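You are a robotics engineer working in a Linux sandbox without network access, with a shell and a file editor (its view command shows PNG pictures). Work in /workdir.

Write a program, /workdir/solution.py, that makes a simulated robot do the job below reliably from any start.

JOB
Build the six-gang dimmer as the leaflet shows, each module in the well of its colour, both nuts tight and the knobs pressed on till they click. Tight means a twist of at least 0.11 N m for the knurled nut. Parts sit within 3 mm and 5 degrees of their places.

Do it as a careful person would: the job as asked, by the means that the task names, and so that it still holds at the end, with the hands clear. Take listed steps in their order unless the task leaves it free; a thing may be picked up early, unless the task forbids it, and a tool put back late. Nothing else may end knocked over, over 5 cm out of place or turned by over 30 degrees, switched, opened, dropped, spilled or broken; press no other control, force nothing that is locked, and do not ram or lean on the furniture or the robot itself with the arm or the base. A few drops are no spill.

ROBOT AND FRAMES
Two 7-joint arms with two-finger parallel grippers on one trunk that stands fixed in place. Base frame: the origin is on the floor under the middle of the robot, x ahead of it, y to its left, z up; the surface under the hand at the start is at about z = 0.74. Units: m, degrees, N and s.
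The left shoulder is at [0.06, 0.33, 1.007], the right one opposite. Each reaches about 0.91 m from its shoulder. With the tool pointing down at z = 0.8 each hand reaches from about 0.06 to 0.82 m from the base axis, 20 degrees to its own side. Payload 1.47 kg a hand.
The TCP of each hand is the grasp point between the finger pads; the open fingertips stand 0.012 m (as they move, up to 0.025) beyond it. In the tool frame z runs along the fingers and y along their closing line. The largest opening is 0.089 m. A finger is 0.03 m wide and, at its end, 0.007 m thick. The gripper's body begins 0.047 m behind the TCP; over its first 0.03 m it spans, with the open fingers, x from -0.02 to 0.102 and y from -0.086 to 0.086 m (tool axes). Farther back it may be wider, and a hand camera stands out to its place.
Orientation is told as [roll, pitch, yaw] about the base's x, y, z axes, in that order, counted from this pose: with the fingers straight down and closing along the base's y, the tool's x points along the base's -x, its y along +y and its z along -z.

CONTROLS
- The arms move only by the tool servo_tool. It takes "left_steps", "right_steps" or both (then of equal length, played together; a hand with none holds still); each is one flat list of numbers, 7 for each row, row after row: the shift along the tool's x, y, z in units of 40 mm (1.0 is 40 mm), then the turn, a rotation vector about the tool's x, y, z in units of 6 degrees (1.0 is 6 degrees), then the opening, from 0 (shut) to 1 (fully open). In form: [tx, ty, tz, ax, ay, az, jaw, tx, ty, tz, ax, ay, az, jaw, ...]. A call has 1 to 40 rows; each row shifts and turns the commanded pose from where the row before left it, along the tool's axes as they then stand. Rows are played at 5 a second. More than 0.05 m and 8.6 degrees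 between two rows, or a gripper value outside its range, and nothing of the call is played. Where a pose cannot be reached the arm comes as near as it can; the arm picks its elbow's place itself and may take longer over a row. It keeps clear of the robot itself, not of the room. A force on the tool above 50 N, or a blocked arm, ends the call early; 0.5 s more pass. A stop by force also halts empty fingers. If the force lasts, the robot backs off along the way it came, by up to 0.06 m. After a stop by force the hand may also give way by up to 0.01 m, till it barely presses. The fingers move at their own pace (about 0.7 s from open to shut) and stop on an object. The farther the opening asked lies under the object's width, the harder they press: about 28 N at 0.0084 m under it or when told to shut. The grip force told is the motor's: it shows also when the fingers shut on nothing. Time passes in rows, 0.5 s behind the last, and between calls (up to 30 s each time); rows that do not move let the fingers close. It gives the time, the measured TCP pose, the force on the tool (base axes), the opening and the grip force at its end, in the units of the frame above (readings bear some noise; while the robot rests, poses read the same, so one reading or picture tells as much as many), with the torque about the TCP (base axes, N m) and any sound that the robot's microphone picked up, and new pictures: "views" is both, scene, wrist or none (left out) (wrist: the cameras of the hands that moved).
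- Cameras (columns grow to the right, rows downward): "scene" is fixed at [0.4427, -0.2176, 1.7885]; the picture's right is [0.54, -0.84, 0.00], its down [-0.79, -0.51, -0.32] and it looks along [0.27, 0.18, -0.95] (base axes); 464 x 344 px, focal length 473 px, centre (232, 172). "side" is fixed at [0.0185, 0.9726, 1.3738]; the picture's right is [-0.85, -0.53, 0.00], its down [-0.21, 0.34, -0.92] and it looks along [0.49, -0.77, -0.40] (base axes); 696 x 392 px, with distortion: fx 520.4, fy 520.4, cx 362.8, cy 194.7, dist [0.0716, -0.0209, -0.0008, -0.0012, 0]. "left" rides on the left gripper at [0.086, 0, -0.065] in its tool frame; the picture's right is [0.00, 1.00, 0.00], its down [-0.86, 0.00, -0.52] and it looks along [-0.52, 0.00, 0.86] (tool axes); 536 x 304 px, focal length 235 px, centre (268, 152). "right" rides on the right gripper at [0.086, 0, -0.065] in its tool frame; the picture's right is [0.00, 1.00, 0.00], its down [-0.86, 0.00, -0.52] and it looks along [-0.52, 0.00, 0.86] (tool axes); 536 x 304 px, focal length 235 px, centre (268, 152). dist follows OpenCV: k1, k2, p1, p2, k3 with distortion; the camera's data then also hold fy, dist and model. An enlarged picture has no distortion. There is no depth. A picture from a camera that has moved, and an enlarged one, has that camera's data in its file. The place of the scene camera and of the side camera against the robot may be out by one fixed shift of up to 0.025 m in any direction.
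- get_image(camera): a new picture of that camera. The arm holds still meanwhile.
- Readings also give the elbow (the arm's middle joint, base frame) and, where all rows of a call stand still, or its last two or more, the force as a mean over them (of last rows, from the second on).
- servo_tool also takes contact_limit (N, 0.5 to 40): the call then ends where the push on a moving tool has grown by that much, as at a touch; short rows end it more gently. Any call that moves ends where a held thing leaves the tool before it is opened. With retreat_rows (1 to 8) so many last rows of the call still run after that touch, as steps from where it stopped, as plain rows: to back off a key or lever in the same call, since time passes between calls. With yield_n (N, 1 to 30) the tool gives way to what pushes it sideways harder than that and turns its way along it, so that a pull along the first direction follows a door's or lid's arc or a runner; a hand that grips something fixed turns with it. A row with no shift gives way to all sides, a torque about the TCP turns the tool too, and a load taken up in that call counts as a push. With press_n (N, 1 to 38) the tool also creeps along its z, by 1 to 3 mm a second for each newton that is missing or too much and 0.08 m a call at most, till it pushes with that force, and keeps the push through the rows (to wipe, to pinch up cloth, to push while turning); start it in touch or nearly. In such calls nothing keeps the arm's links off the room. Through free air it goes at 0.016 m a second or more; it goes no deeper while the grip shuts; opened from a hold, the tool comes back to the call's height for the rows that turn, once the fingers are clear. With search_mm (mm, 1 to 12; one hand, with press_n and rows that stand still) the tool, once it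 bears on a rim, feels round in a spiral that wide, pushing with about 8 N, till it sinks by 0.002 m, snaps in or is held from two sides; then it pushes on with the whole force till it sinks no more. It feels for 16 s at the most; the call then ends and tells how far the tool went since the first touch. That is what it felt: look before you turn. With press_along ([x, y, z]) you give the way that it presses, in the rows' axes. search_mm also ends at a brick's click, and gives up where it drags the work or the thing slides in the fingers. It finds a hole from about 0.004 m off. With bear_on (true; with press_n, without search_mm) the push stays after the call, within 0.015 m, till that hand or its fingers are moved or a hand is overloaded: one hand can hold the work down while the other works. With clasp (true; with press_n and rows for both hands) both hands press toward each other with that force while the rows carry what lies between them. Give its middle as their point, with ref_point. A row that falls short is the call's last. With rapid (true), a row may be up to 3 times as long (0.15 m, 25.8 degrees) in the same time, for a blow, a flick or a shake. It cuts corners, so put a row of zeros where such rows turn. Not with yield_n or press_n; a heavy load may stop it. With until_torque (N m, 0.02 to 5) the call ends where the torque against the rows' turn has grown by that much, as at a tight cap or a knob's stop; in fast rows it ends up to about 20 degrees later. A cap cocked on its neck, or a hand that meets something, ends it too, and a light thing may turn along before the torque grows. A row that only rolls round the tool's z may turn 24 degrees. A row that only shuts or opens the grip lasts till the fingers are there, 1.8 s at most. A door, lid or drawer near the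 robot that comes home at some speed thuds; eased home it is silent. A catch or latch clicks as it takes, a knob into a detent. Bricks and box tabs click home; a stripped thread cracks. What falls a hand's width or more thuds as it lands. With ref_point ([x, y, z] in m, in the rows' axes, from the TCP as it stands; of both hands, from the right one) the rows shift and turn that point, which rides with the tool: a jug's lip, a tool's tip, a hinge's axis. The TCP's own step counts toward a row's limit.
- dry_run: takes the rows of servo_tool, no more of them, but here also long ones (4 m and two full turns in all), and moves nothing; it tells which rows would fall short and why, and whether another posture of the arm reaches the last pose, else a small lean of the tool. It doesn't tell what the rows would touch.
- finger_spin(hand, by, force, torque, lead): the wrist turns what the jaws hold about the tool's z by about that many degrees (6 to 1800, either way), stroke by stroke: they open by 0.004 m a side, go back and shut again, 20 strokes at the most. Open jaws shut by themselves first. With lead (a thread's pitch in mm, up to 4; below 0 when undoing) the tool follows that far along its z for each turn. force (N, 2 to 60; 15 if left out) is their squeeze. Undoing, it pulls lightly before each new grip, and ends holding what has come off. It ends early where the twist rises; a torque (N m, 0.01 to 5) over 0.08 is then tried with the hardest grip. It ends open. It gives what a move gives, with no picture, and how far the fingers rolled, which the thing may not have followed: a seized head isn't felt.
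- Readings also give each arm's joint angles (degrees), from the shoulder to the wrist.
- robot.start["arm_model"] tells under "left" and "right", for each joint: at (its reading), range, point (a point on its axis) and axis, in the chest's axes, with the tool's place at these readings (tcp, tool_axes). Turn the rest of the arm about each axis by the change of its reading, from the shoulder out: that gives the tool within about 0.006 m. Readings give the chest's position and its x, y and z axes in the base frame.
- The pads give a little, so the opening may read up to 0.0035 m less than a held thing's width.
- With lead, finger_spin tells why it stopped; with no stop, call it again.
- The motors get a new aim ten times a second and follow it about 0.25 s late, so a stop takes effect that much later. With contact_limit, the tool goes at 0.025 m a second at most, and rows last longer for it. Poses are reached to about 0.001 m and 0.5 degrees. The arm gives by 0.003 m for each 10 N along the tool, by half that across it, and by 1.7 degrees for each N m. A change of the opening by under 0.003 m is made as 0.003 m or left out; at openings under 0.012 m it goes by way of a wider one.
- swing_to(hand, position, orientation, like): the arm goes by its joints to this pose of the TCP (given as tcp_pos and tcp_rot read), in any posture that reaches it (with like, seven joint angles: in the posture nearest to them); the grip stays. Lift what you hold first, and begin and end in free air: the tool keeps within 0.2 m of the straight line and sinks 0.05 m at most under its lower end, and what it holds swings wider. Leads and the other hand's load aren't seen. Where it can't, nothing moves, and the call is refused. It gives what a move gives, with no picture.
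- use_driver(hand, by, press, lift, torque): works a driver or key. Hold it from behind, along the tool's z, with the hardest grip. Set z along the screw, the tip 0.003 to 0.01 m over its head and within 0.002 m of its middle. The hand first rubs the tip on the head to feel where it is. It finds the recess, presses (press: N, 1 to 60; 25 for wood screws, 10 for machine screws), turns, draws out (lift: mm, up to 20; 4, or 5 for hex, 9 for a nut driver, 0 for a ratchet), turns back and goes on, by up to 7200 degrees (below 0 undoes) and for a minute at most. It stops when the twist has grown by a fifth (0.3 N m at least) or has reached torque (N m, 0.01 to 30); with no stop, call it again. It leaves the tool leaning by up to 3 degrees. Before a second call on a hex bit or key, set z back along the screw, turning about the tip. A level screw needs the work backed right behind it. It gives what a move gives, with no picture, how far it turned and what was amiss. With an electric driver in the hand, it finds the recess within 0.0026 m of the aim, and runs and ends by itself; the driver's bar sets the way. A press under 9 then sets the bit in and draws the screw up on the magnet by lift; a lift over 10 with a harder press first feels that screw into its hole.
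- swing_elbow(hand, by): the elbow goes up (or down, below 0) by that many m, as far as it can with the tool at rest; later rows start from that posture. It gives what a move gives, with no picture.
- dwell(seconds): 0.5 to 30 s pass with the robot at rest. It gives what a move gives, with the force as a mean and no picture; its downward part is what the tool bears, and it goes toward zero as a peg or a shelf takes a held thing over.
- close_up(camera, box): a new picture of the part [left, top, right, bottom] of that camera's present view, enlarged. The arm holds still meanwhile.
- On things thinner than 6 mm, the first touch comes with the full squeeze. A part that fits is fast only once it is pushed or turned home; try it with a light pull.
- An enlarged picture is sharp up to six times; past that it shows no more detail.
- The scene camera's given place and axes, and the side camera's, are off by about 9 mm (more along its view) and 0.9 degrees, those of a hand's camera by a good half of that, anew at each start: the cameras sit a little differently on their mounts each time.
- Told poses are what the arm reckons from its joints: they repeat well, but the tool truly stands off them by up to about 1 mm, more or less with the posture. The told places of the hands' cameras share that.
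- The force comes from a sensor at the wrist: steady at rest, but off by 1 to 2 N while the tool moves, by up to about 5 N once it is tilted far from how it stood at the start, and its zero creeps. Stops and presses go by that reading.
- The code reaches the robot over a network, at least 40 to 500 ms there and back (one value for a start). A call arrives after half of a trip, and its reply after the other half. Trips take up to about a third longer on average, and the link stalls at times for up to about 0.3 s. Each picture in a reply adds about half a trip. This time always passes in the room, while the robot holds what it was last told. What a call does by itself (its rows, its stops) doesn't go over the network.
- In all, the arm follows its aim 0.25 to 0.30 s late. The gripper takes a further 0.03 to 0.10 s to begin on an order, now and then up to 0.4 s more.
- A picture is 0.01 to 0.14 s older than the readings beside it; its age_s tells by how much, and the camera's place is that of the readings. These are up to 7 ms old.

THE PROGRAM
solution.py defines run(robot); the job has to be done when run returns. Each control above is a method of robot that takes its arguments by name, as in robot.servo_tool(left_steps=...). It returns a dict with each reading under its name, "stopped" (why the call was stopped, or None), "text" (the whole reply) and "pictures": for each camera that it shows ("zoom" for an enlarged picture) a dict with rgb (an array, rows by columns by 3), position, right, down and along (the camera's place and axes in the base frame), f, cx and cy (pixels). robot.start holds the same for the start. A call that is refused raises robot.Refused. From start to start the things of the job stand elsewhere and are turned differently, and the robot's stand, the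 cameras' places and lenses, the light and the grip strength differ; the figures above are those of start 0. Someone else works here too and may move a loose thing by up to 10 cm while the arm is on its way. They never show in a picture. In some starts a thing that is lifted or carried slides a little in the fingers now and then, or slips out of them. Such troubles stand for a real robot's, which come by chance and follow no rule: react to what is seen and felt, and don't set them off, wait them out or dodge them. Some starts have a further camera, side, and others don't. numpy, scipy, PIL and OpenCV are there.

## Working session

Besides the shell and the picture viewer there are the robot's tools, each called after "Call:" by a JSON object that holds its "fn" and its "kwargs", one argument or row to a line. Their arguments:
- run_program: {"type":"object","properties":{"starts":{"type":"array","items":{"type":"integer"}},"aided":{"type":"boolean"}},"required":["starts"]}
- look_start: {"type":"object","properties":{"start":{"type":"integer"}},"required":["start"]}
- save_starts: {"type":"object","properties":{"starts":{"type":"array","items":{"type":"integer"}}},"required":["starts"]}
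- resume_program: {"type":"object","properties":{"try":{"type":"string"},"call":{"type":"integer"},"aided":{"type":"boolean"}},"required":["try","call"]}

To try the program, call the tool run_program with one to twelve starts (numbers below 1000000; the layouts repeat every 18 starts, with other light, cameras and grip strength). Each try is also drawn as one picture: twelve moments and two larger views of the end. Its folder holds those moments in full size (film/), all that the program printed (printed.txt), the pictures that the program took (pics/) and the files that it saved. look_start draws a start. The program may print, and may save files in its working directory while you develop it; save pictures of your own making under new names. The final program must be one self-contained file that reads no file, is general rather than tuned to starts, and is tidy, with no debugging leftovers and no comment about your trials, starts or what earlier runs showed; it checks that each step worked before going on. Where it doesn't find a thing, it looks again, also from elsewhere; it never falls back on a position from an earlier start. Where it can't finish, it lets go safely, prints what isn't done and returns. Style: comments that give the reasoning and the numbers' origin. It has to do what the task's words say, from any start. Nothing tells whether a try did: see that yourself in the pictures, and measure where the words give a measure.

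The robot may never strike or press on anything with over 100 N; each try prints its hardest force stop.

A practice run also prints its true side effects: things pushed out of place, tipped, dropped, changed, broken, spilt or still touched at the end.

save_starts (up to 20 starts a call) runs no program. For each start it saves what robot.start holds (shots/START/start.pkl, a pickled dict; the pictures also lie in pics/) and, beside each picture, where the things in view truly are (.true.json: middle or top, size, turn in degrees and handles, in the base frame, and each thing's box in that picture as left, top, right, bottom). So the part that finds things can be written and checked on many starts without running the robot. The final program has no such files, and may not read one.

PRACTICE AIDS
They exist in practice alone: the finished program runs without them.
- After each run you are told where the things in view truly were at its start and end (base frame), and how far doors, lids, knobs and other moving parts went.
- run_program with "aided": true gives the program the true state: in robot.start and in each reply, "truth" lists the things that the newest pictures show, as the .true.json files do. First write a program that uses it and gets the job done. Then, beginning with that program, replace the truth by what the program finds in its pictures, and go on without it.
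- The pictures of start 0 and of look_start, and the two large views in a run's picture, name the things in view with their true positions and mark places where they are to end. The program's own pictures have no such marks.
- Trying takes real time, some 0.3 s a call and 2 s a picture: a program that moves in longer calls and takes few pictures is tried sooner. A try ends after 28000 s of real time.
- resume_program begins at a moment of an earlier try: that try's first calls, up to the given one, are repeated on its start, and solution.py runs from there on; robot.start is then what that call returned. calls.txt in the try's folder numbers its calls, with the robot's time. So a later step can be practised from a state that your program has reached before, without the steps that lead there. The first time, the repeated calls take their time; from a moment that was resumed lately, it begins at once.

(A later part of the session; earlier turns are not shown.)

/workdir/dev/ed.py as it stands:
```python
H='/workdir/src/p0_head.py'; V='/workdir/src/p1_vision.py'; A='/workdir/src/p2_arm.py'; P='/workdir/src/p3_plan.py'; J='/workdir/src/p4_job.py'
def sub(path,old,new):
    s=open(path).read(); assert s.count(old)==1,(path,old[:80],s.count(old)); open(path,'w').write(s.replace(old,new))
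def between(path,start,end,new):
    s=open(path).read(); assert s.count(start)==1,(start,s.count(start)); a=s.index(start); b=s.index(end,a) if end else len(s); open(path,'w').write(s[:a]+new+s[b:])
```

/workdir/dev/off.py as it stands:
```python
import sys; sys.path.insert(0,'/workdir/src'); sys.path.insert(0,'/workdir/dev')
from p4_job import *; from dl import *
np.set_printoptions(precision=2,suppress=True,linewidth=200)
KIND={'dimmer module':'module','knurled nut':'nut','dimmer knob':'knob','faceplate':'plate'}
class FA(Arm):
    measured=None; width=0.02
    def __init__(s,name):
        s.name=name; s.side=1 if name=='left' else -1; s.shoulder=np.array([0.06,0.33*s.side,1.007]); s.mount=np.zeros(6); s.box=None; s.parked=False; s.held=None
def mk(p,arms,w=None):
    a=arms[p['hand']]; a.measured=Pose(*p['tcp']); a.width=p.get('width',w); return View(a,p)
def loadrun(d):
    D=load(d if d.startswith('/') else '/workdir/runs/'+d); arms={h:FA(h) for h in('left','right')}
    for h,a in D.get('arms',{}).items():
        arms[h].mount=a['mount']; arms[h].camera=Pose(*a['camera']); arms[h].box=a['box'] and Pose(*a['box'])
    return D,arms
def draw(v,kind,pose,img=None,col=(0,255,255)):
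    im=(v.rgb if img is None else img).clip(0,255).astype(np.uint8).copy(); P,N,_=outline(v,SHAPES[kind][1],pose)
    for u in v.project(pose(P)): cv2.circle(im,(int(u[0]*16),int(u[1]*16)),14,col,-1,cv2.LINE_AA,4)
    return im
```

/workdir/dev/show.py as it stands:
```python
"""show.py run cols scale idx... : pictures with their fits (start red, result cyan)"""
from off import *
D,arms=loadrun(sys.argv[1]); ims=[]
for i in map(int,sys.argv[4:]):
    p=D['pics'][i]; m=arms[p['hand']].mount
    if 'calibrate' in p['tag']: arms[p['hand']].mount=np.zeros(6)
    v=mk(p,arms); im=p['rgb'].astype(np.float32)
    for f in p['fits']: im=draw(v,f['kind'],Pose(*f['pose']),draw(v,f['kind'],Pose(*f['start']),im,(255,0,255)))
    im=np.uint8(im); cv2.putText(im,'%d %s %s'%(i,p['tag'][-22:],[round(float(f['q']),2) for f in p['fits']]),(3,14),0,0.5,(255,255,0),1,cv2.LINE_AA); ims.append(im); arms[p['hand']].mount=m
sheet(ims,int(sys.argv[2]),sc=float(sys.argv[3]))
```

Call:
{"fn": "run_program", "kwargs": {
  "starts": [1,4,5,6,7,9,10,11,13,14,15,17],
  "aided": true
}}

```text
start 1: the program ran to its end; ended at 1092 s after 424 calls; force stops 0; side effects: none; picture: runs/025_start1/film.png
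truly, at the start (base frame, m): dimmer module middle [0.518, -0.312, 0.762], turned 103.0 degrees; dimmer module middle [0.725, -0.051, 0.762], turned 79.0 degrees; dimmer module middle [0.669, -0.164, 0.762], turned 145.0 degrees; dimmer module middle [0.812, -0.079, 0.762], turned -91.0 degrees; dimmer module middle [0.711, -0.235, 0.762], turned 97.0 degrees; dimmer module middle [0.478, 0.079, 0.762], turned -177.0 degrees; faceplate middle [0.621, 0.306, 0.775], turned -105.0 degrees; knurled nut middle [0.819, 0.173, 0.747], turned 39.0 degrees; knurled nut middle [0.621, -0.367, 0.747], turned -163.0 degrees; dimmer knob middle [0.543, -0.094, 0.748], turned 176.0 degrees; dimmer knob middle [0.451, -0.228, 0.748], turned -4.0 degrees; dimmer knob middle [0.752, -0.178, 0.748], turned -98.0 degrees; dimmer knob middle [0.73, 0.13, 0.748], turned 92.0 degrees; dimmer knob middle [0.553, 0.159, 0.748], turned -101.0 degrees; dimmer knob middle [0.717, 0.228, 0.748], turned 75.0 degrees; plate rest middle [0.621, 0.306, 0.758], turned -105.0 degrees
truly, at the end (base frame, m): dimmer module middle [0.58, 0.055, 0.766], turned -90.0 degrees; dimmer module middle [0.64, 0.02, 0.766], turned 90.0 degrees; dimmer module middle [0.58, -0.016, 0.766], turned -90.0 degrees; dimmer module middle [0.64, 0.056, 0.766], turned -90.0 degrees; dimmer module middle [0.58, 0.02, 0.766], turned 90.0 degrees; dimmer module middle [0.64, -0.016, 0.766], turned 90.0 degrees; faceplate middle [0.61, 0.02, 0.773], turned 90.0 degrees; knurled nut middle [0.61, -0.041, 0.783], turned -53.0 degrees; knurled nut middle [0.61, 0.081, 0.783], turned -88.0 degrees; dimmer knob middle [0.64, 0.02, 0.786], turned 176.0 degrees; dimmer knob middle [0.58, -0.016, 0.786], turned -34.0 degrees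; dimmer knob middle [0.64, 0.056, 0.786], turned -22.0 degrees; dimmer knob middle [0.58, 0.055, 0.786], turned 18.0 degrees; dimmer knob middle [0.64, -0.016, 0.786], turned -146.0 degrees; dimmer knob middle [0.58, 0.02, 0.786], turned 0.0 degrees; plate rest middle [0.621, 0.306, 0.758], turned -105.0 degrees
The dimmer is built.
t=1092 cpu=28 pics=112

start 4: the program ran to its end; ended at 1056 s after 433 calls; force stops 0; side effects: none; picture: runs/025_start4/film.png
truly, at the start (base frame, m): dimmer module middle [0.711, -0.242, 0.762], turned -157.0 degrees; dimmer module middle [0.58, -0.437, 0.762], turned -175.0 degrees; dimmer module middle [0.729, -0.037, 0.762], turned -116.0 degrees; dimmer module middle [0.817, -0.161, 0.762], turned 109.0 degrees; dimmer module middle [0.745, -0.11, 0.762], turned 126.0 degrees; dimmer module middle [0.443, 0.03, 0.762], turned 84.0 degrees; faceplate middle [0.581, 0.278, 0.775], turned -55.0 degrees; knurled nut middle [0.732, 0.072, 0.747], turned -14.0 degrees; knurled nut middle [0.454, -0.096, 0.747], turned 12.0 degrees; dimmer knob middle [0.795, 0.116, 0.748], turned 47.0 degrees; dimmer knob middle [0.682, -0.185, 0.748], turned 160.0 degrees; dimmer knob middle [0.712, 0.119, 0.748], turned -59.0 degrees; dimmer knob middle [0.53, 0.131, 0.748], turned -83.0 degrees; dimmer knob middle [0.497, 0.079, 0.748], turned 4.0 degrees; dimmer knob middle [0.709, 0.253, 0.748], turned 121.0 degrees; plate rest middle [0.581, 0.278, 0.758], turned -55.0 degrees
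truly, at the end (base frame, m): dimmer module middle [0.58, 0.056, 0.766], turned -90.0 degrees; dimmer module middle [0.58, 0.02, 0.766], turned -90.0 degrees; dimmer module middle [0.58, -0.016, 0.766], turned -90.0 degrees; dimmer module middle [0.64, 0.055, 0.766], turned -90.0 degrees; dimmer module middle [0.64, 0.02, 0.766], turned -90.0 degrees; dimmer module middle [0.64, -0.016, 0.766], turned 90.0 degrees; faceplate middle [0.61, 0.02, 0.773], turned -90.0 degrees; knurled nut middle [0.61, 0.081, 0.783], turned -99.0 degrees; knurled nut middle [0.61, -0.041, 0.783], turned -48.0 degrees; dimmer knob middle [0.64, 0.055, 0.786], turned -28.0 degrees; dimmer knob middle [0.58, 0.056, 0.786], turned -125.0 degrees; dimmer knob middle [0.64, -0.016, 0.786], turned -164.0 degrees; dimmer knob middle [0.64, 0.02, 0.786], turned -114.0 degrees; dimmer knob middle [0.58, 0.02, 0.786], turned -71.0 degrees; dimmer knob middle [0.58, -0.016, 0.786], turned 31.0 degrees; plate rest middle [0.581, 0.278, 0.758], turned -55.0 degrees
The dimmer is built.
t=1056 cpu=27 pics=114

start 5: the program ran to its end; ended at 1023 s after 419 calls; force stops 0; side effects: none; picture: runs/025_start5/film.png
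truly, at the start (base frame, m): dimmer module middle [0.449, -0.384, 0.762], turned 88.0 degrees; dimmer module middle [0.742, -0.173, 0.762], turned -149.0 degrees; dimmer module middle [0.673, -0.274, 0.762], turned 6.0 degrees; dimmer module middle [0.704, -0.088, 0.762], turned 149.0 degrees; dimmer module middle [0.796, -0.288, 0.762], turned 89.0 degrees; dimmer module middle [0.522, -0.17, 0.762], turned -110.0 degrees; faceplate middle [0.649, 0.252, 0.775], turned -124.0 degrees; knurled nut middle [0.778, -0.038, 0.747], turned -98.0 degrees; knurled nut middle [0.512, -0.109, 0.747], turned 34.0 degrees; dimmer knob middle [0.525, -0.44, 0.748], turned 121.0 degrees; dimmer knob middle [0.807, -0.194, 0.748], turned -95.0 degrees; dimmer knob middle [0.762, -0.085, 0.748], turned -157.0 degrees; dimmer knob middle [0.611, 0.381, 0.748], turned 131.0 degrees; dimmer knob middle [0.838, 0.282, 0.748], turned 53.0 degrees; dimmer knob middle [0.718, 0.083, 0.748], turned 68.0 degrees
truly, at the end (base frame, m): dimmer module middle [0.58, 0.056, 0.766], turned -90.0 degrees; dimmer module middle [0.58, 0.02, 0.766], turned -90.0 degrees; dimmer module middle [0.58, -0.016, 0.766], turned 90.0 degrees; dimmer module middle [0.64, 0.056, 0.766], turned -90.0 degrees; dimmer module middle [0.64, 0.021, 0.766], turned 90.0 degrees; dimmer module middle [0.64, -0.016, 0.766], turned -90.0 degrees; faceplate middle [0.61, 0.02, 0.773], turned -90.0 degrees; knurled nut middle [0.61, -0.041, 0.783], turned -45.0 degrees; knurled nut middle [0.61, 0.081, 0.783], turned 74.0 degrees; dimmer knob middle [0.58, 0.056, 0.786], turned -134.0 degrees; dimmer knob middle [0.64, 0.021, 0.786], turned -21.0 degrees; dimmer knob middle [0.64, 0.056, 0.786], turned -83.0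 degrees; dimmer knob middle [0.58, -0.016, 0.786], turned 40.0 degrees; dimmer knob middle [0.64, -0.016, 0.786], turned -22.0 degrees; dimmer knob middle [0.58, 0.02, 0.786], turned -23.0 degrees; plate rest middle [0.649, 0.252, 0.758], turned -124.0 degrees
The dimmer is built.
t=1023 cpu=27 pics=111

start 6: the program ran to its end; ended at 518 s after 301 calls; force stops 0; side effects: none; picture: runs/025_start6/film.png
truly, at the start (base frame, m): dimmer module middle [0.91, -0.296, 0.762], turned 158.0 degrees; dimmer module middle [0.778, 0.046, 0.762], turned 163.0 degrees; dimmer module middle [0.535, -0.427, 0.762], turned -5.0 degrees; dimmer module middle [0.426, -0.026, 0.762], turned 11.0 degrees; dimmer module middle [0.562, -0.125, 0.762], turned -22.0 degrees; dimmer module middle [0.644, -0.31, 0.762], turned 33.0 degrees; faceplate middle [0.582, 0.284, 0.775], turned -126.0 degrees; knurled nut middle [0.855, -0.338, 0.747], turned -20.0 degrees; knurled nut middle [0.669, -0.426, 0.747], turned -145.0 degrees; dimmer knob middle [0.625, -0.136, 0.748], turned 21.0 degrees; dimmer knob middle [0.623, -0.211, 0.748], turned -120.0 degrees; dimmer knob middle [0.729, -0.431, 0.748], turned 175.0 degrees; dimmer knob middle [0.751, 0.186, 0.748], turned -13.0 degrees; dimmer knob middle [0.711, 0.367, 0.748], turned 42.0 degrees; dimmer knob middle [0.632, 0.17, 0.748], turned -12.0 degrees; plate rest middle [0.582, 0.284, 0.758], turned -126.0 degrees
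truly, at the end (base frame, m): dimmer module middle [0.91, -0.296, 0.762], turned 158.0 degrees; dimmer module middle [0.64, 0.02, 0.766], turned 91.0 degrees; dimmer module middle [0.64, 0.056, 0.766], turned 90.0 degrees; dimmer module middle [0.58, -0.015, 0.766], turned -90.0 degrees; dimmer module middle [0.58, 0.02, 0.766], turned -90.0 degrees; dimmer module middle [0.58, 0.056, 0.766], turned 90.0 degrees; faceplate middle [0.582, 0.284, 0.775], turned -126.0 degrees; knurled nut middle [0.855, -0.338, 0.747], turned -20.0 degrees; knurled nut middle [0.669, -0.426, 0.747], turned -145.0 degrees; dimmer knob middle [0.625, -0.136, 0.748], turned 21.0 degrees; dimmer knob middle [0.623, -0.211, 0.748], turned -120.0 degrees; dimmer knob middle [0.729, -0.431, 0.748], turned 175.0 degrees; dimmer knob middle [0.751, 0.186, 0.748], turned -13.0 degrees; dimmer knob middle [0.711, 0.367, 0.748], turned 42.0 degrees; dimmer knob middle [0.632, 0.17, 0.748], turned -12.0 degrees; plate rest middle [0.582, 0.284, 0.758], turned -126.0 degrees
254 s: no part that is needed can be taken
295 s: no part that is needed can be taken
349 s: no part that is needed can be taken
405 s: no part that is needed can be taken
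456 s: no part that is needed can be taken
508 s: no part that is needed can be taken
Not fitted: blue module, nut, nut, knob, knob, knob, knob, knob, knob, faceplate
t=518 cpu=33 pics=129

start 7: the program ran to its end; ended at 1088 s after 456 calls; force stops 0; side effects: none; picture: runs/025_start7/film.png
truly, at the start (base frame, m): dimmer module middle [0.671, -0.038, 0.762], turned 154.0 degrees; dimmer module middle [0.729, -0.248, 0.762], turned -168.0 degrees; dimmer module middle [0.738, -0.178, 0.762], turned -152.0 degrees; dimmer module middle [0.434, -0.262, 0.762], turned 156.0 degrees; dimmer module middle [0.734, 0.09, 0.762], turned 41.0 degrees; dimmer module middle [0.731, 0.167, 0.762], turned -78.0 degrees; faceplate middle [0.671, 0.363, 0.775], turned -79.0 degrees; knurled nut middle [0.489, -0.252, 0.747], turned -125.0 degrees; knurled nut middle [0.747, -0.001, 0.747], turned -17.0 degrees; dimmer knob middle [0.501, -0.179, 0.748], turned 129.0 degrees; dimmer knob middle [0.445, 0.028, 0.748], turned -81.0 degrees; dimmer knob middle [0.661, -0.136, 0.748], turned 13.0 degrees; dimmer knob middle [0.882, 0.422, 0.748], turned -68.0 degrees; dimmer knob middle [0.415, 0.151, 0.748], turned 136.0 degrees; dimmer knob middle [0.673, 0.476, 0.748], turned 174.0 degrees; plate rest middle [0.671, 0.363, 0.758], turned -79.0 degrees
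truly, at the end (base frame, m): dimmer module middle [0.58, 0.156, 0.766], turned -90.0 degrees; dimmer module middle [0.64, 0.12, 0.766], turned -90.0 degrees; dimmer module middle [0.64, 0.156, 0.766], turned -90.0 degrees; dimmer module middle [0.58, 0.084, 0.766], turned -90.0 degrees; dimmer module middle [0.58, 0.12, 0.766], turned -90.0 degrees; dimmer module middle [0.64, 0.085, 0.766], turned -90.0 degrees; faceplate middle [0.609, 0.121, 0.773], turned -90.0 degrees; knurled nut middle [0.61, 0.059, 0.783], turned -68.0 degrees; knurled nut middle [0.61, 0.181, 0.783], turned -91.0 degrees; dimmer knob middle [0.64, 0.085, 0.786], turned 83.0 degrees; dimmer knob middle [0.58, 0.12, 0.786], turned -127.0 degrees; dimmer knob middle [0.58, 0.156, 0.786], turned 88.0 degrees; dimmer knob middle [0.64, 0.12, 0.786], turned -103.0 degrees; dimmer knob middle [0.58, 0.084, 0.786], turned 74.0 degrees; dimmer knob middle [0.64, 0.156, 0.786], turned 10.0 degrees; plate rest middle [0.671, 0.363, 0.758], turned -79.0 degrees
225 s: the fingers did not find the module
288 s: there is no module at [ 0.74 -0.18]
The dimmer is built.
t=1088 cpu=28 pics=119

start 9: the program ran to its end; ended at 1812 s after 683 calls; force stops 0; side effects: none; picture: runs/025_start9/film.png
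truly, at the start (base frame, m): dimmer module middle [0.48, -0.245, 0.762], turned -128.0 degrees; dimmer module middle [0.798, -0.212, 0.762], turned 77.0 degrees; dimmer module middle [0.527, -0.171, 0.762], turned -30.0 degrees; dimmer module middle [0.484, -0.08, 0.762], turned 165.0 degrees; dimmer module middle [0.669, -0.398, 0.762], turned -24.0 degrees; dimmer module middle [0.741, -0.12, 0.762], turned -176.0 degrees; faceplate middle [0.576, 0.319, 0.775], turned -112.0 degrees; knurled nut middle [0.701, -0.059, 0.747], turned 6.0 degrees; knurled nut middle [0.566, 0.206, 0.747], turned 17.0 degrees; dimmer knob middle [0.81, -0.008, 0.748], turned -163.0 degrees; dimmer knob middle [0.617, -0.389, 0.748], turned 71.0 degrees; dimmer knob middle [0.643, -0.117, 0.748], turned 111.0 degrees; dimmer knob middle [0.687, 0.287, 0.748], turned 45.0 degrees; dimmer knob middle [0.758, 0.441, 0.748], turned -75.0 degrees; dimmer knob middle [0.782, 0.392, 0.748], turned 44.0 degrees; plate rest middle [0.576, 0.319, 0.758], turned -112.0 degrees
truly, at the end (base frame, m): dimmer module middle [0.58, 0.056, 0.766], turned -89.0 degrees; dimmer module middle [0.64, 0.02, 0.766], turned 90.0 degrees; dimmer module middle [0.58, -0.015, 0.766], turned -90.0 degrees; dimmer module middle [0.64, 0.055, 0.766], turned 90.0 degrees; dimmer module middle [0.58, 0.02, 0.766], turned 90.0 degrees; dimmer module middle [0.64, -0.016, 0.766], turned -90.0 degrees; faceplate middle [0.61, 0.02, 0.773], turned -91.0 degrees; knurled nut middle [0.61, -0.041, 0.783], turned 55.0 degrees; knurled nut middle [0.61, 0.081, 0.783], turned -124.0 degrees; dimmer knob middle [0.64, 0.055, 0.786], turned 133.0 degrees; dimmer knob middle [0.58, 0.02, 0.786], turned 157.0 degrees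; dimmer knob middle [0.58, 0.056, 0.786], turned -172.0 degrees; dimmer knob middle [0.58, -0.015, 0.786], turned -45.0 degrees; dimmer knob middle [0.64, 0.02, 0.786], turned 179.0 degrees; dimmer knob middle [0.64, -0.016, 0.786], turned -46.0 degrees; plate rest middle [0.576, 0.319, 0.758], turned -112.0 degrees
288 s: the module does not go in
414 s: the module does not go in
539 s: no blue module is seen in its well
676 s: the module does not go in
1512 s: the part slipped out of the fingers
Traceback (most recent call last):
  File "solution.py", line 1373, in run
    job = Job(robot); main(job)
                      ~~~~^^^^^
  File "solution.py", line 1369, in main
    def main(job): job.build()
                   ~~~~~~~~~^^
  File "solution.py", line 1298, in build
    self.park(arm)
    ~~~~~~~~~^^^^^
  File "solution.py", line 1366, in park
    if self.link.readings['time_s'] > 1700 and not STATE.get('over'): STATE['over'] = 1; raise TimeoutError
                                                                                         ^^^^^^^^^^^^^^^^^^
TimeoutError

t=1808 cpu=42 pics=230

start 10: the program ran to its end; ended at 1033 s after 410 calls; force stops 0; side effects: none; picture: runs/025_start10/film.png
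truly, at the start (base frame, m): dimmer module middle [0.725, -0.074, 0.762], turned 95.0 degrees; dimmer module middle [0.856, -0.36, 0.762], turned -133.0 degrees; dimmer module middle [0.793, -0.253, 0.762], turned 136.0 degrees; dimmer module middle [0.598, -0.136, 0.762], turned -169.0 degrees; dimmer module middle [0.614, -0.258, 0.762], turned -41.0 degrees; dimmer module middle [0.471, 0.054, 0.762], turned -151.0 degrees; faceplate middle [0.579, 0.204, 0.775], turned -64.0 degrees; knurled nut middle [0.485, -0.054, 0.747], turned -70.0 degrees; knurled nut middle [0.42, -0.095, 0.747], turned -20.0 degrees; dimmer knob middle [0.51, -0.103, 0.748], turned 148.0 degrees; dimmer knob middle [0.73, -0.287, 0.748], turned -6.0 degrees; dimmer knob middle [0.71, -0.405, 0.748], turned 84.0 degrees; dimmer knob middle [0.661, -0.1, 0.748], turned -91.0 degrees; dimmer knob middle [0.796, 0.056, 0.748], turned -89.0 degrees; dimmer knob middle [0.732, 0.093, 0.748], turned 65.0 degrees; plate rest middle [0.579, 0.204, 0.758], turned -64.0 degrees
truly, at the end (base frame, m): dimmer module middle [0.64, -0.016, 0.766], turned 90.0 degrees; dimmer module middle [0.64, 0.02, 0.766], turned -90.0 degrees; dimmer module middle [0.64, 0.055, 0.766], turned -90.0 degrees; dimmer module middle [0.58, -0.016, 0.766], turned -90.0 degrees; dimmer module middle [0.58, 0.02, 0.766], turned 90.0 degrees; dimmer module middle [0.58, 0.056, 0.766], turned -90.0 degrees; faceplate middle [0.61, 0.02, 0.773], turned -90.0 degrees; knurled nut middle [0.61, 0.081, 0.783], turned -148.0 degrees; knurled nut middle [0.61, -0.041, 0.783], turned -82.0 degrees; dimmer knob middle [0.58, -0.016, 0.786], turned 102.0 degrees; dimmer knob middle [0.58, 0.056, 0.786], turned 84.0 degrees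; dimmer knob middle [0.58, 0.02, 0.786], turned 174.0 degrees; dimmer knob middle [0.64, 0.02, 0.786], turned -76.0 degrees; dimmer knob middle [0.64, 0.055, 0.786], turned -165.0 degrees; dimmer knob middle [0.64, -0.016, 0.786], turned -11.0 degrees; plate rest middle [0.579, 0.204, 0.758], turned -64.0 degrees
The dimmer is built.
t=1033 cpu=27 pics=108

start 11: the program ran to its end; ended at 420 s after 220 calls; force stops 0; side effects: none; picture: runs/025_start11/film.png
truly, at the start (base frame, m): dimmer module middle [0.549, 0.029, 0.762], turned -61.0 degrees; dimmer module middle [0.641, -0.296, 0.762], turned 103.0 degrees; dimmer module middle [0.708, -0.179, 0.762], turned 97.0 degrees; dimmer module middle [0.713, -0.511, 0.762], turned -12.0 degrees; dimmer module middle [0.746, -0.27, 0.762], turned -32.0 degrees; dimmer module middle [0.728, 0.103, 0.762], turned 134.0 degrees; faceplate middle [0.529, 0.19, 0.775], turned -75.0 degrees; knurled nut middle [0.678, -0.235, 0.747], turned -136.0 degrees; knurled nut middle [0.629, -0.451, 0.747], turned 101.0 degrees; dimmer knob middle [0.818, -0.183, 0.748], turned 44.0 degrees; dimmer knob middle [0.625, -0.212, 0.748], turned 49.0 degrees; dimmer knob middle [0.794, -0.113, 0.748], turned -114.0 degrees; dimmer knob middle [0.702, -0.118, 0.748], turned -32.0 degrees; dimmer knob middle [0.656, 0.202, 0.748], turned -90.0 degrees; dimmer knob middle [0.631, 0.145, 0.748], turned -153.0 degrees; plate rest middle [0.529, 0.19, 0.758], turned -75.0 degrees
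truly, at the end (base frame, m): dimmer module middle [0.549, 0.029, 0.762], turned -61.0 degrees; dimmer module middle [0.641, -0.296, 0.762], turned 103.0 degrees; dimmer module middle [0.69, 0.006, 0.766], turned 89.0 degrees; dimmer module middle [0.63, -0.065, 0.766], turned 89.0 degrees; dimmer module middle [0.63, -0.03, 0.766], turned 89.0 degrees; dimmer module middle [0.63, 0.006, 0.766], turned 90.0 degrees; faceplate middle [0.529, 0.19, 0.775], turned -75.0 degrees; knurled nut middle [0.678, -0.235, 0.747], turned -136.0 degrees; knurled nut middle [0.629, -0.451, 0.747], turned 101.0 degrees; dimmer knob middle [0.818, -0.183, 0.748], turned 44.0 degrees; dimmer knob middle [0.625, -0.212, 0.748], turned 49.0 degrees; dimmer knob middle [0.794, -0.113, 0.748], turned -114.0 degrees; dimmer knob middle [0.702, -0.118, 0.748], turned -32.0 degrees; dimmer knob middle [0.656, 0.202, 0.748], turned -90.0 degrees; dimmer knob middle [0.631, 0.145, 0.748], turned -153.0 degrees; plate rest middle [0.529, 0.19, 0.758], turned -75.0 degrees
120 s: there is no module at [ 0.68 -0.48]
167 s: no red module is seen in its well
223 s: there is no module at [ 0.73 -0.15]
262 s: no red module is seen in its well
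361 s: there is no module at [ 0.73 -0.25]
412 s: there is no module at [ 0.62 -0.26]
Not fitted: blue module, green module, nut, nut, knob, knob, knob, knob, knob, knob, faceplate
t=420 cpu=28 pics=98

start 13: the program ran to its end; ended at 1145 s after 470 calls; force stops 0; side effects: none; picture: runs/025_start13/film.png
truly, at the start (base frame, m): dimmer module middle [0.68, -0.184, 0.762], turned 147.0 degrees; dimmer module middle [0.573, -0.082, 0.762], turned -152.0 degrees; dimmer module middle [0.819, -0.196, 0.762], turned -123.0 degrees; dimmer module middle [0.61, -0.305, 0.762], turned -116.0 degrees; dimmer module middle [0.738, 0.087, 0.762], turned -25.0 degrees; dimmer module middle [0.435, 0.065, 0.762], turned 165.0 degrees; faceplate middle [0.502, 0.341, 0.775], turned -115.0 degrees; knurled nut middle [0.69, 0.0, 0.747], turned -40.0 degrees; knurled nut middle [0.638, -0.006, 0.747], turned 82.0 degrees; dimmer knob middle [0.719, 0.2, 0.748], turned -59.0 degrees; dimmer knob middle [0.469, -0.105, 0.748], turned -14.0 degrees; dimmer knob middle [0.727, -0.054, 0.748], turned 22.0 degrees; dimmer knob middle [0.516, 0.174, 0.748], turned -14.0 degrees; dimmer knob middle [0.703, 0.357, 0.748], turned -53.0 degrees; dimmer knob middle [0.789, 0.438, 0.748], turned -8.0 degrees; plate rest middle [0.502, 0.341, 0.758], turned -115.0 degrees
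truly, at the end (base frame, m): dimmer module middle [0.58, 0.155, 0.766], turned -90.0 degrees; dimmer module middle [0.58, 0.12, 0.766], turned -90.0 degrees; dimmer module middle [0.64, 0.155, 0.766], turned -90.0 degrees; dimmer module middle [0.58, 0.084, 0.766], turned -90.0 degrees; dimmer module middle [0.64, 0.12, 0.766], turned -90.0 degrees; dimmer module middle [0.64, 0.084, 0.766], turned 90.0 degrees; faceplate middle [0.61, 0.12, 0.773], turned -90.0 degrees; knurled nut middle [0.61, 0.181, 0.783], turned -119.0 degrees; knurled nut middle [0.61, 0.059, 0.783], turned 95.0 degrees; dimmer knob middle [0.64, 0.12, 0.786], turned -150.0 degrees; dimmer knob middle [0.58, 0.084, 0.786], turned -60.0 degrees; dimmer knob middle [0.64, 0.155, 0.786], turned -39.0 degrees; dimmer knob middle [0.58, 0.12, 0.786], turned -92.0 degrees; dimmer knob middle [0.64, 0.084, 0.786], turned -145.0 degrees; dimmer knob middle [0.58, 0.155, 0.786], turned -98.0 degrees; plate rest middle [0.502, 0.341, 0.758], turned -115.0 degrees
The dimmer is built.
t=1145 cpu=29 pics=126

start 14: the program ran to its end; ended at 1187 s after 465 calls; force stops 0; side effects: none; picture: runs/025_start14/film.png
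truly, at the start (base frame, m): dimmer module middle [0.454, -0.212, 0.762], turned 48.0 degrees; dimmer module middle [0.599, -0.105, 0.762], turned -94.0 degrees; dimmer module middle [0.533, -0.009, 0.762], turned -130.0 degrees; dimmer module middle [0.43, 0.136, 0.762], turned 23.0 degrees; dimmer module middle [0.816, -0.332, 0.762], turned -102.0 degrees; dimmer module middle [0.66, -0.069, 0.762], turned 54.0 degrees; faceplate middle [0.569, 0.337, 0.775], turned -97.0 degrees; knurled nut middle [0.626, 0.248, 0.747], turned -96.0 degrees; dimmer knob middle [0.687, -0.271, 0.748], turned 153.0 degrees; dimmer knob middle [0.597, -0.208, 0.748], turned -42.0 degrees; dimmer knob middle [0.733, -0.095, 0.748], turned 117.0 degrees; dimmer knob middle [0.597, -0.033, 0.748], turned -126.0 degrees; dimmer knob middle [0.717, 0.086, 0.748], turned 159.0 degrees; dimmer knob middle [0.846, 0.422, 0.748], turned -64.0 degrees; plate rest middle [0.569, 0.337, 0.758], turned -97.0 degrees
truly, at the end (base frame, m): dimmer module middle [0.64, 0.085, 0.766], turned 90.0 degrees; dimmer module middle [0.58, 0.121, 0.766], turned -90.0 degrees; dimmer module middle [0.64, 0.156, 0.766], turned 90.0 degrees; dimmer module middle [0.58, 0.085, 0.766], turned -90.0 degrees; dimmer module middle [0.64, 0.12, 0.766], turned -90.0 degrees; dimmer module middle [0.58, 0.156, 0.766], turned 90.0 degrees; faceplate middle [0.61, 0.121, 0.773], turned 90.0 degrees; knurled nut middle [0.61, 0.181, 0.783], turned -144.0 degrees; knurled nut middle [0.61, 0.059, 0.783], turned -126.0 degrees; dimmer knob middle [0.58, 0.156, 0.786], turned -118.0 degrees; dimmer knob middle [0.58, 0.121, 0.786], turned 33.0 degrees; dimmer knob middle [0.64, 0.085, 0.786], turned -168.0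 degrees; dimmer knob middle [0.58, 0.085, 0.786], turned 173.0 degrees; dimmer knob middle [0.64, 0.12, 0.786], turned 69.0 degrees; dimmer knob middle [0.64, 0.156, 0.786], turned -154.0 degrees; plate rest middle [0.569, 0.337, 0.758], turned -97.0 degrees
268 s: the fingers did not find the module
273 s: there is no module at [ 0.66 -0.07]
314 s: the part slipped out of the fingers
The dimmer is built.
t=1187 cpu=31 pics=134

start 15: the program ran to its end; ended at 1119 s after 425 calls; force stops 0; side effects: none; picture: runs/025_start15/film.png
truly, at the start (base frame, m): dimmer module middle [0.697, -0.203, 0.762], turned -73.0 degrees; dimmer module middle [0.559, -0.353, 0.762], turned 97.0 degrees; dimmer module middle [0.772, 0.08, 0.762], turned -29.0 degrees; dimmer module middle [0.606, -0.104, 0.762], turned 155.0 degrees; dimmer module middle [0.498, -0.127, 0.762], turned -80.0 degrees; dimmer module middle [0.567, -0.176, 0.762], turned 113.0 degrees; faceplate middle [0.547, 0.302, 0.775], turned -115.0 degrees; knurled nut middle [0.773, 0.162, 0.747], turned 88.0 degrees; knurled nut middle [0.758, -0.214, 0.747], turned 99.0 degrees; dimmer knob middle [0.729, -0.146, 0.748], turned -26.0 degrees; dimmer knob middle [0.749, -0.09, 0.748], turned 7.0 degrees; dimmer knob middle [0.651, -0.26, 0.748], turned -127.0 degrees; dimmer knob middle [0.483, 0.051, 0.748], turned 51.0 degrees; dimmer knob middle [0.779, 0.242, 0.748], turned 58.0 degrees; dimmer knob middle [0.848, 0.404, 0.748], turned 110.0 degrees; plate rest middle [0.547, 0.302, 0.758], turned -115.0 degrees
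truly, at the end (base frame, m): dimmer module middle [0.58, 0.056, 0.766], turned 90.0 degrees; dimmer module middle [0.64, 0.02, 0.766], turned -90.0 degrees; dimmer module middle [0.58, -0.015, 0.766], turned -90.0 degrees; dimmer module middle [0.64, 0.055, 0.766], turned 90.0 degrees; dimmer module middle [0.58, 0.021, 0.766], turned -90.0 degrees; dimmer module middle [0.64, -0.015, 0.766], turned 90.0 degrees; faceplate middle [0.61, 0.021, 0.773], turned -90.0 degrees; knurled nut middle [0.61, 0.081, 0.783], turned -2.0 degrees; knurled nut middle [0.61, -0.041, 0.783], turned 149.0 degrees; dimmer knob middle [0.58, 0.021, 0.786], turned 48.0 degrees; dimmer knob middle [0.64, 0.055, 0.786], turned 82.0 degrees; dimmer knob middle [0.58, 0.056, 0.786], turned -37.0 degrees; dimmer knob middle [0.58, -0.015, 0.786], turned -10.0 degrees; dimmer knob middle [0.64, -0.015, 0.786], turned -32.0 degrees; dimmer knob middle [0.64, 0.02, 0.786], turned 20.0 degrees; plate rest middle [0.547, 0.302, 0.758], turned -115.0 degrees
The dimmer is built.
t=1119 cpu=28 pics=112

start 17: the program ran to its end; ended at 1200 s after 555 calls; force stops 0; side effects: none; picture: runs/025_start17/film.png
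truly, at the start (base frame, m): dimmer module middle [0.463, -0.185, 0.762], turned 79.0 degrees; dimmer module middle [0.647, -0.282, 0.762], turned 146.0 degrees; dimmer module middle [0.842, -0.079, 0.762], turned 116.0 degrees; dimmer module middle [0.583, -0.359, 0.762], turned 112.0 degrees; dimmer module middle [0.446, 0.149, 0.762], turned -29.0 degrees; dimmer module middle [0.444, 0.024, 0.762], turned -29.0 degrees; faceplate middle [0.596, 0.353, 0.775], turned -119.0 degrees; knurled nut middle [0.452, 0.234, 0.747], turned 119.0 degrees; knurled nut middle [0.739, 0.129, 0.747], turned -172.0 degrees; dimmer knob middle [0.637, -0.218, 0.748], turned 2.0 degrees; dimmer knob middle [0.693, -0.03, 0.748], turned -117.0 degrees; dimmer knob middle [0.53, -0.144, 0.748], turned 8.0 degrees; dimmer knob middle [0.818, 0.039, 0.748], turned 159.0 degrees; dimmer knob middle [0.756, 0.226, 0.748], turned -133.0 degrees; dimmer knob middle [0.712, 0.415, 0.748], turned -160.0 degrees
truly, at the end (base frame, m): dimmer module middle [0.58, 0.155, 0.766], turned 90.0 degrees; dimmer module middle [0.64, 0.12, 0.766], turned -90.0 degrees; dimmer module middle [0.64, 0.156, 0.766], turned 90.0 degrees; dimmer module middle [0.58, 0.085, 0.766], turned -90.0 degrees; dimmer module middle [0.58, 0.12, 0.766], turned -90.0 degrees; dimmer module middle [0.64, 0.085, 0.766], turned -90.0 degrees; faceplate middle [0.61, 0.12, 0.773], turned 90.0 degrees; knurled nut middle [0.61, 0.059, 0.783], turned 28.0 degrees; knurled nut middle [0.61, 0.181, 0.783], turned 96.0 degrees; dimmer knob middle [0.58, 0.085, 0.786], turned 79.0 degrees; dimmer knob middle [0.58, 0.155, 0.786], turned -58.0 degrees; dimmer knob middle [0.58, 0.12, 0.786], turned 76.0 degrees;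 dimmer knob middle [0.71, 0.083, 0.752], turned -21.0 degrees; dimmer knob middle [0.64, 0.085, 0.786], turned 155.0 degrees; dimmer knob middle [0.64, 0.12, 0.786], turned 110.0 degrees; plate rest middle [0.596, 0.353, 0.758], turned -119.0 degrees
200 s: the part slipped out of the fingers
852 s: the part slipped out of the fingers
1061 s: the part slipped out of the fingers
1148 s: there is no knob at [0.71 0.08]
1149 s: no part that is needed can be taken
1194 s: there is no knob at [0.71 0.08]
Not fitted: knob
t=1200 cpu=36 pics=192
```

```bash
cd /workdir
grep PARTS runs/025_start6/log.txt | tail -1 | cut -c1-400; echo; grep -E "PLAN|FIT|SETBACK|MOUNT" runs/025_start11/log.txt | grep -v calibrate.FIT | sed -E 's/, /,/g; s/ +/ /g' | cut -c1-150 | head -60
```

```text
 508.1 handle PARTS [('k', 622.0, -212.0), ('k', 624.0, -136.0), ('k', 630.0, 170.0), ('k', 710.0, 366.0), ('k', 750.0, 186.0), ('n', 854.0, -338.0), ('n', 667.0, -427.0)]

 76.3 learn_bench/calibrate MOUNT [8.7,-1.4,-10.4] [-0.44,-2.76,5.22] box [658.9,-29.2,743.1] 84.57 rms 0.34 7
 108.2 learn_bench/calibrate MOUNT [0.5,-4.0,-4.7] [0.05,0.1,-0.07] box [658.7,-29.9,744.1] 90.24 rms 0.15 7
 108.2 handle PLAN right module red [684.2,-477.0] lean 0 w 0.038 facing 344 cost 1.1 clear 44.1 [-35.6,30.0] 0
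 120.2 handle/inspect FIT 25 module q 0.11 [691.3,-497.1,740.0] yaw 162.6 d [-0.1,0.0,0.0] [0.0,0.0,-1.4]
 120.2 handle/inspect SETBACK there is no module at [ 0.68 -0.48]
 122.1 handle PLAN right module red [709.6,-514.6] lean 0 w 0.038 facing 344 cost 0.6 clear 74.1 [-35.6,30.0] 0
 123.9 handle/inspect FIT 27 module q 0.98 [713.5,-512.5,740.0] yaw 162.3 d [0.5,-0.2,0.0] [0.0,0.0,-1.7]
 123.9 handle PLAN right module red [713.5,-512.5] lean 0 w 0.038 facing 342 cost 3.6 clear 78.0 [-35.6,30.0] 0
 132.5 take/see_held FIT 28 module q 0.25 [711.6,-512.1,740.0] yaw -17.7 d [-1.8,0.1,0.0] [0.0,0.0,0.0]
 139.2 insert/see_held FIT 29 module q 0.23 [625.5,-61.8,805.3] yaw 84.4 d [-0.0,0.7,-0.0] [0.0,0.0,0.0]
 167.3 seat_module/sits FIT 30 module q 0.97 [628.8,-64.7,742.5] yaw 83.5 d [-2.5,-3.4,-0.1] [-0.2,-0.4,-1.1]
 167.3 handle/seat_module SETBACK no red module is seen in its well
 171.9 check_slots/sits FIT 31 module q 0.19 [685.2,-63.6,744.6] yaw 84.8 d [3.9,0.5,2.0] [0.1,0.8,0.2]
 171.9 check_slots/sits FIT 32 module q 0.26 [686.7,-32.4,745.1] yaw 84.7 d [-0.5,2.0,2.5] [0.1,0.2,0.1]
 171.9 check_slots/sits FIT 33 module q 0.27 [690.3,4.2,745.1] yaw 84.5 d [0.7,1.9,2.4] [-0.2,0.0,-0.0]
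 171.9 check_slots/sits FIT 34 module q 0.98 [626.0,-63.7,742.5] yaw 83.5 d [-1.8,-0.6,-0.1] [0.2,0.1,-1.1]
 171.9 check_slots/sits FIT 35 module q 0.31 [633.5,-27.7,742.5] yaw 84.4 d [-0.9,-4.6,-0.2] [0.4,-0.0,-0.2]
 171.9 check_slots/sits FIT 36 module q 0.18 [635.4,9.0,739.8] yaw 83.6 d [0.2,-3.0,-2.8] [1.3,-1.0,-1.0]
 177.5 check_slots/sits FIT 37 module q 0.35 [685.3,-69.5,746.7] yaw 84.7 d [-2.0,-0.2,4.0] [-0.2,1.2,0.1]
 177.5 check_slots/sits FIT 38 module q 0.20 [690.3,-28.9,743.0] yaw 83.8 d [3.3,-1.3,0.3] [0.3,1.0,-0.8]
 177.5 check_slots/sits FIT 39 module q 0.34 [694.0,4.2,741.2] yaw 84.3 d [1.0,-1.9,-1.5] [0.5,0.2,-0.3]
 177.5 check_slots/sits FIT 40 module q 0.22 [630.9,-21.3,747.8] yaw 85.1 d [5.2,-1.4,5.1] [-0.6,0.4,0.5]
 177.5 check_slots/sits FIT 41 module q 0.28 [633.6,11.0,748.0] yaw 84.6 d [2.1,-1.1,5.3] [-0.0,0.6,0.0]
 184.9 check_slots/sits FIT 42 module q 0.28 [684.2,-69.8,748.3] yaw 84.6 d [-2.4,0.9,5.6] [0.1,-0.4,0.0]
 184.9 check_slots/sits FIT 43 module q 0.20 [690.1,-28.9,746.7] yaw 84.6 d [3.3,-1.1,4.1] [0.6,-0.3,0.0]
 184.9 check_slots/sits FIT 44 module q 0.41 [690.6,5.1,747.4] yaw 84.3 d [1.6,1.6,4.7] [0.2,-1.3,-0.2]
 184.9 check_slots/sits FIT 45 module q 0.21 [627.0,-29.3,740.2] yaw 84.4 d [-3.1,1.8,-2.5] [-1.2,-0.7,-0.1]
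 184.9 check_slots/sits FIT 46 module q 0.35 [633.8,9.9,748.8] yaw 83.9 d [0.9,-1.4,6.2] [-0.6,-0.9,-0.7]
 216.8 handle PLAN right module red [732.7,-149.7] lean 20 w 0.038 facing 92 cost 2.4 clear 6.9 [35.6,-30.0] 0
 222.8 handle/inspect FIT 56 module q 0.13 [711.4,-152.5,740.0] yaw 91.4 d [-0.7,1.3,0.0] [0.0,0.0,-0.6]
 222.8 handle/inspect SETBACK there is no module at [ 0.73 -0.15]
 225.0 handle PLAN right module red [707.4,-176.7] lean 10 w 0.038 facing 92 cost 1.9 clear 10.1 [35.6,-30.0] 0
 226.9 handle/inspect FIT 58 module q 1.00 [709.6,-178.5,740.0] yaw 91.2 d [-0.4,-0.0,0.0] [0.0,0.0,-0.8]
 226.9 handle PLAN right module red [709.6,-178.5] lean 10 w 0.038 facing 91 cost 4.9 clear 10.7 [35.6,-30.0] 0
 234.8 take/see_held FIT 59 module q 0.24 [709.6,-177.6,740.0] yaw 91.3 d [0.9,0.6,0.0] [0.0,0.0,0.0]
 239.7 insert/see_held FIT 60 module q 0.26 [690.8,3.0,806.0] yaw 84.7 d [0.4,0.9,0.1] [0.0,0.0,0.0]
 262.3 seat_module/sits FIT 61 module q 0.38 [694.0,3.7,740.0] yaw 83.5 d [0.5,-1.8,-2.7] [0.8,0.8,-1.1]
 262.3 handle/seat_module SETBACK no red module is seen in its well
 266.9 check_slots/sits FIT 62 module q 0.17 [686.5,-64.1,742.7] yaw 84.8 d [3.5,-0.8,0.1] [0.4,0.7,0.2]
 266.9 check_slots/sits FIT 63 module q 0.26 [686.8,-32.1,745.0] yaw 84.7 d [-0.2,1.9,2.3] [-0.0,0.0,0.1]
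 266.9 check_slots/sits FIT 64 module q 1.00 [692.5,2.0,741.6] yaw 83.9 d [-1.4,-0.5,-1.0] [0.7,-0.3,-0.6]
 266.9 check_slots/sits FIT 65 module q 0.97 [625.9,-63.4,742.3] yaw 83.4 d [-1.5,-0.4,-0.4] [0.4,0.1,-1.1]
 266.9 check_slots/sits FIT 66 module q 0.28 [634.0,-27.4,743.6] yaw 84.3 d [-0.5,-5.1,1.0] [0.8,0.1,-0.3]
 266.9 check_slots/sits FIT 67 module q 0.18 [635.6,8.7,739.6] yaw 84.2 d [-0.0,-3.2,-3.0] [0.8,-0.4,-0.3]
 272.5 check_slots/sits FIT 68 module q 0.35 [685.0,-69.3,746.3] yaw 84.3 d [-1.8,0.2,3.6] [0.5,1.1,-0.3]
 272.5 check_slots/sits FIT 69 module q 0.22 [691.7,-29.8,738.8] yaw 84.2 d [2.5,-2.8,-3.9] [0.0,-0.1,-0.4]
 272.5 check_slots/sits FIT 70 module q 0.24 [630.5,-27.4,748.0] yaw 85.0 d [-0.9,-1.6,5.4] [-1.1,-0.1,0.4]
 272.5 check_slots/sits FIT 71 module q 0.27 [633.6,11.3,747.8] yaw 84.5 d [2.4,-1.0,5.1] [0.0,0.6,-0.1]
 279.7 check_slots/sits FIT 72 module q 0.28 [684.0,-69.8,747.9] yaw 84.5 d [-2.4,1.2,5.3] [0.1,-0.4,-0.1]
 279.7 check_slots/sits FIT 73 module q 0.15 [687.3,-31.0,742.4] yaw 84.8 d [0.9,1.5,-0.2] [0.0,0.1,0.2]
 279.7 check_slots/sits FIT 74 module q 0.20 [626.6,-28.6,740.4] yaw 84.1 d [-2.4,2.2,-2.3] [-0.2,-0.7,-0.5]
 279.7 check_slots/sits FIT 75 module q 0.39 [633.5,10.4,748.0] yaw 83.8 d [1.4,-1.0,5.4] [-0.9,-1.2,-0.8]
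 315.9 handle PLAN left module blue [736.4,119.4] lean 10 w 0.038 facing 308 cost 1.9 clear 32.7 [35.6,30.0] 180
 327.5 handle/inspect FIT 85 module q 1.00 [727.0,102.0,740.0] yaw 133.9 d [0.3,0.4,0.0] [0.0,0.0,1.9]
 327.5 handle PLAN left module blue [727.0,102.0] lean 10 w 0.038 facing 314 cost 4.4 clear 11.8 [35.6,30.0] 180
 335.5 take/see_held FIT 86 module q 0.91 [726.7,100.9,739.9] yaw -46.2 d [0.6,-0.7,-0.1] [0.0,0.0,0.0]
 340.6 insert/see_held FIT 87 module q 0.92 [627.9,4.9,806.0] yaw -89.7 d [0.6,-0.5,-0.0] [0.0,0.0,0.0]
 352.9 seat_module/sits FIT 88 module q 0.96 [628.4,5.4,743.5] yaw 90.5 d [-0.2,0.2,-0.0] [0.1,0.2,0.3]
 352.9 handle PLAN right module green [727.0,-247.6] lean 0 w 0.038 facing 324 cost 2.5 clear 7.6 [0.0,30.0] 0
 360.6 handle/inspect FIT 90 module q 0.10 [723.0,-261.2,740.0] yaw 142.7 d [0.0,3.3,0.0] [0.0,0.0,-1.3]
```

```bash
cd /workdir; grep -E "calibrate FIT" runs/025_start11/log.txt | sed -E 's/, /,/g; s/ +/ /g' | cut -c1-150 | head -7; grep -h MOUNT runs/025_*/log.txt | sed -E 's/, /,/g; s/ +/ /g' | awk '{print $4,$5,$7,$8,$10,$11}' | paste - - ; python dev/show.py 025_start11 2 1.0 10 11 12 13
```

```text
 53.7 learn_bench/calibrate FIT 10 box q 1.00 [659.2,-29.8,732.5] yaw 90.3 d [0.2,-1.2,-11.5] [-0.7,0.0,-1.7]
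 58.4 learn_bench/calibrate FIT 11 box q 1.00 [658.1,-23.6,734.6] yaw 90.5 d [4.4,1.7,-9.4] [0.0,0.5,-1.5]
 61.0 learn_bench/calibrate FIT 12 box q 1.00 [658.3,-23.6,734.5] yaw 90.5 d [2.4,1.6,-9.5] [0.0,0.5,-1.5]
 64.9 learn_bench/calibrate FIT 13 box q 1.00 [653.7,-29.0,734.3] yaw 90.5 d [-0.9,4.3,-9.7] [0.0,-0.2,-1.5]
 70.3 learn_bench/calibrate FIT 14 box q 1.00 [661.4,-32.4,733.6] yaw 90.6 d [-2.5,-3.3,-10.4] [0.2,-0.6,-1.4]
 73.8 learn_bench/calibrate FIT 15 box q 1.00 [657.6,-33.4,734.1] yaw 90.5 d [-3.4,0.6,-9.9] [0.1,-0.8,-1.5]
 76.3 learn_bench/calibrate FIT 16 box q 1.00 [657.9,-34.4,734.0] yaw 90.5 d [-4.4,0.2,-10.0] [0.2,-0.6,-1.5]
[-0.8,2.3,-10.5] [-0.62,0.18,0.23] [609.9,19.8,743.7] 90.35 0.09 7	[-0.7,0.6,-5.0] [-0.31,0.99,-0.1] [609.6,20.2,744.7] 90.60 0.14 7
[-5.3,-0.7,-7.5] [-0.04,0.2,0.21] [610.9,18.4,743.8] 89.99 0.14 7	[0.5,-6.3,-0.8] [-0.17,-0.85,0.58] [611.3,20.0,744.4] 89.04 0.19 7
[8.7,-1.4,-10.4] [-0.44,-2.76,5.22] [658.9,-29.2,743.1] 84.57 0.34 7	[0.5,-4.0,-4.7] [0.05,0.1,-0.07] [658.7,-29.9,744.1] 90.24 0.15 7
[-3.1,1.1,-4.5] [0.17,0.07,-0.42] [610.1,121.0,743.6] 89.91 0.09 7	[5.2,0.3,-2.7] [0.24,-0.68,0.05] [610.3,120.4,744.1] 89.32 0.18 7
[-1.6,0.5,-8.5] [0.27,0.03,-0.28] [611.0,120.5,743.3] 90.23 0.12 7	[-5.7,-2.0,1.4] [0.4,-0.72,-0.5] [610.1,120.4,744.2] 90.30 0.13 7
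[1.8,2.2,-5.4] [-0.11,0.21,0.16] [610.4,21.4,743.1] 89.85 0.09 7	[1.7,-0.4,-6.0] [0.0,0.47,-0.17] [610.3,21.0,744.5] 89.87 0.08 7
[-2.8,-5.8,4.0] [0.27,0.03,-0.53] [609.4,121.1,743.9] 90.19 0.1 7	[7.5,-4.5,-3.6] [0.19,-0.65,-0.27] [609.7,120.2,744.6] 90.25 0.11 7
[3.5,-2.3,-1.4] [-0.05,-0.03,0.18] [609.5,20.0,743.1] 89.86 0.14 7	[0.2,3.4,-2.1] [0.21,-0.1,0.04] [610.0,20.6,744.5] 90.20 0.09 7
[-4.9,-0.5,4.0] [-0.2,-0.01,0.83] [608.8,19.5,743.4] 89.62 0.14 7	[4.4,-2.2,-13.4] [-0.03,-0.43,0.1] [609.2,19.8,743.9] 90.28 0.1 7
[-2.3,3.8,-6.1] [-0.63,-0.19,0.04] [609.1,20.2,743.7] 89.83 0.2 7	[-1.5,-0.3,-4.5] [-0.26,0.54,-0.02] [609.2,20.8,744.3] 90.15 0.1 7
[5.3,3.9,18.7] [-0.12,0.05,0.3] [609.5,121.9,743.7] 89.97 0.09 7	[-0.8,4.4,-5.6] [0.08,-0.01,0.55] [609.5,120.5,744.3] 89.55 0.13 7
[-3.3,0.0,-0.0] [-0.38,0.28,-0.19] [610.9,19.9,743.1] 89.93 0.09 7	[-0.8,1.0,2.8] [-0.65,0.15,-0.24] [610.7,20.3,743.9] 89.63 0.09 7
```

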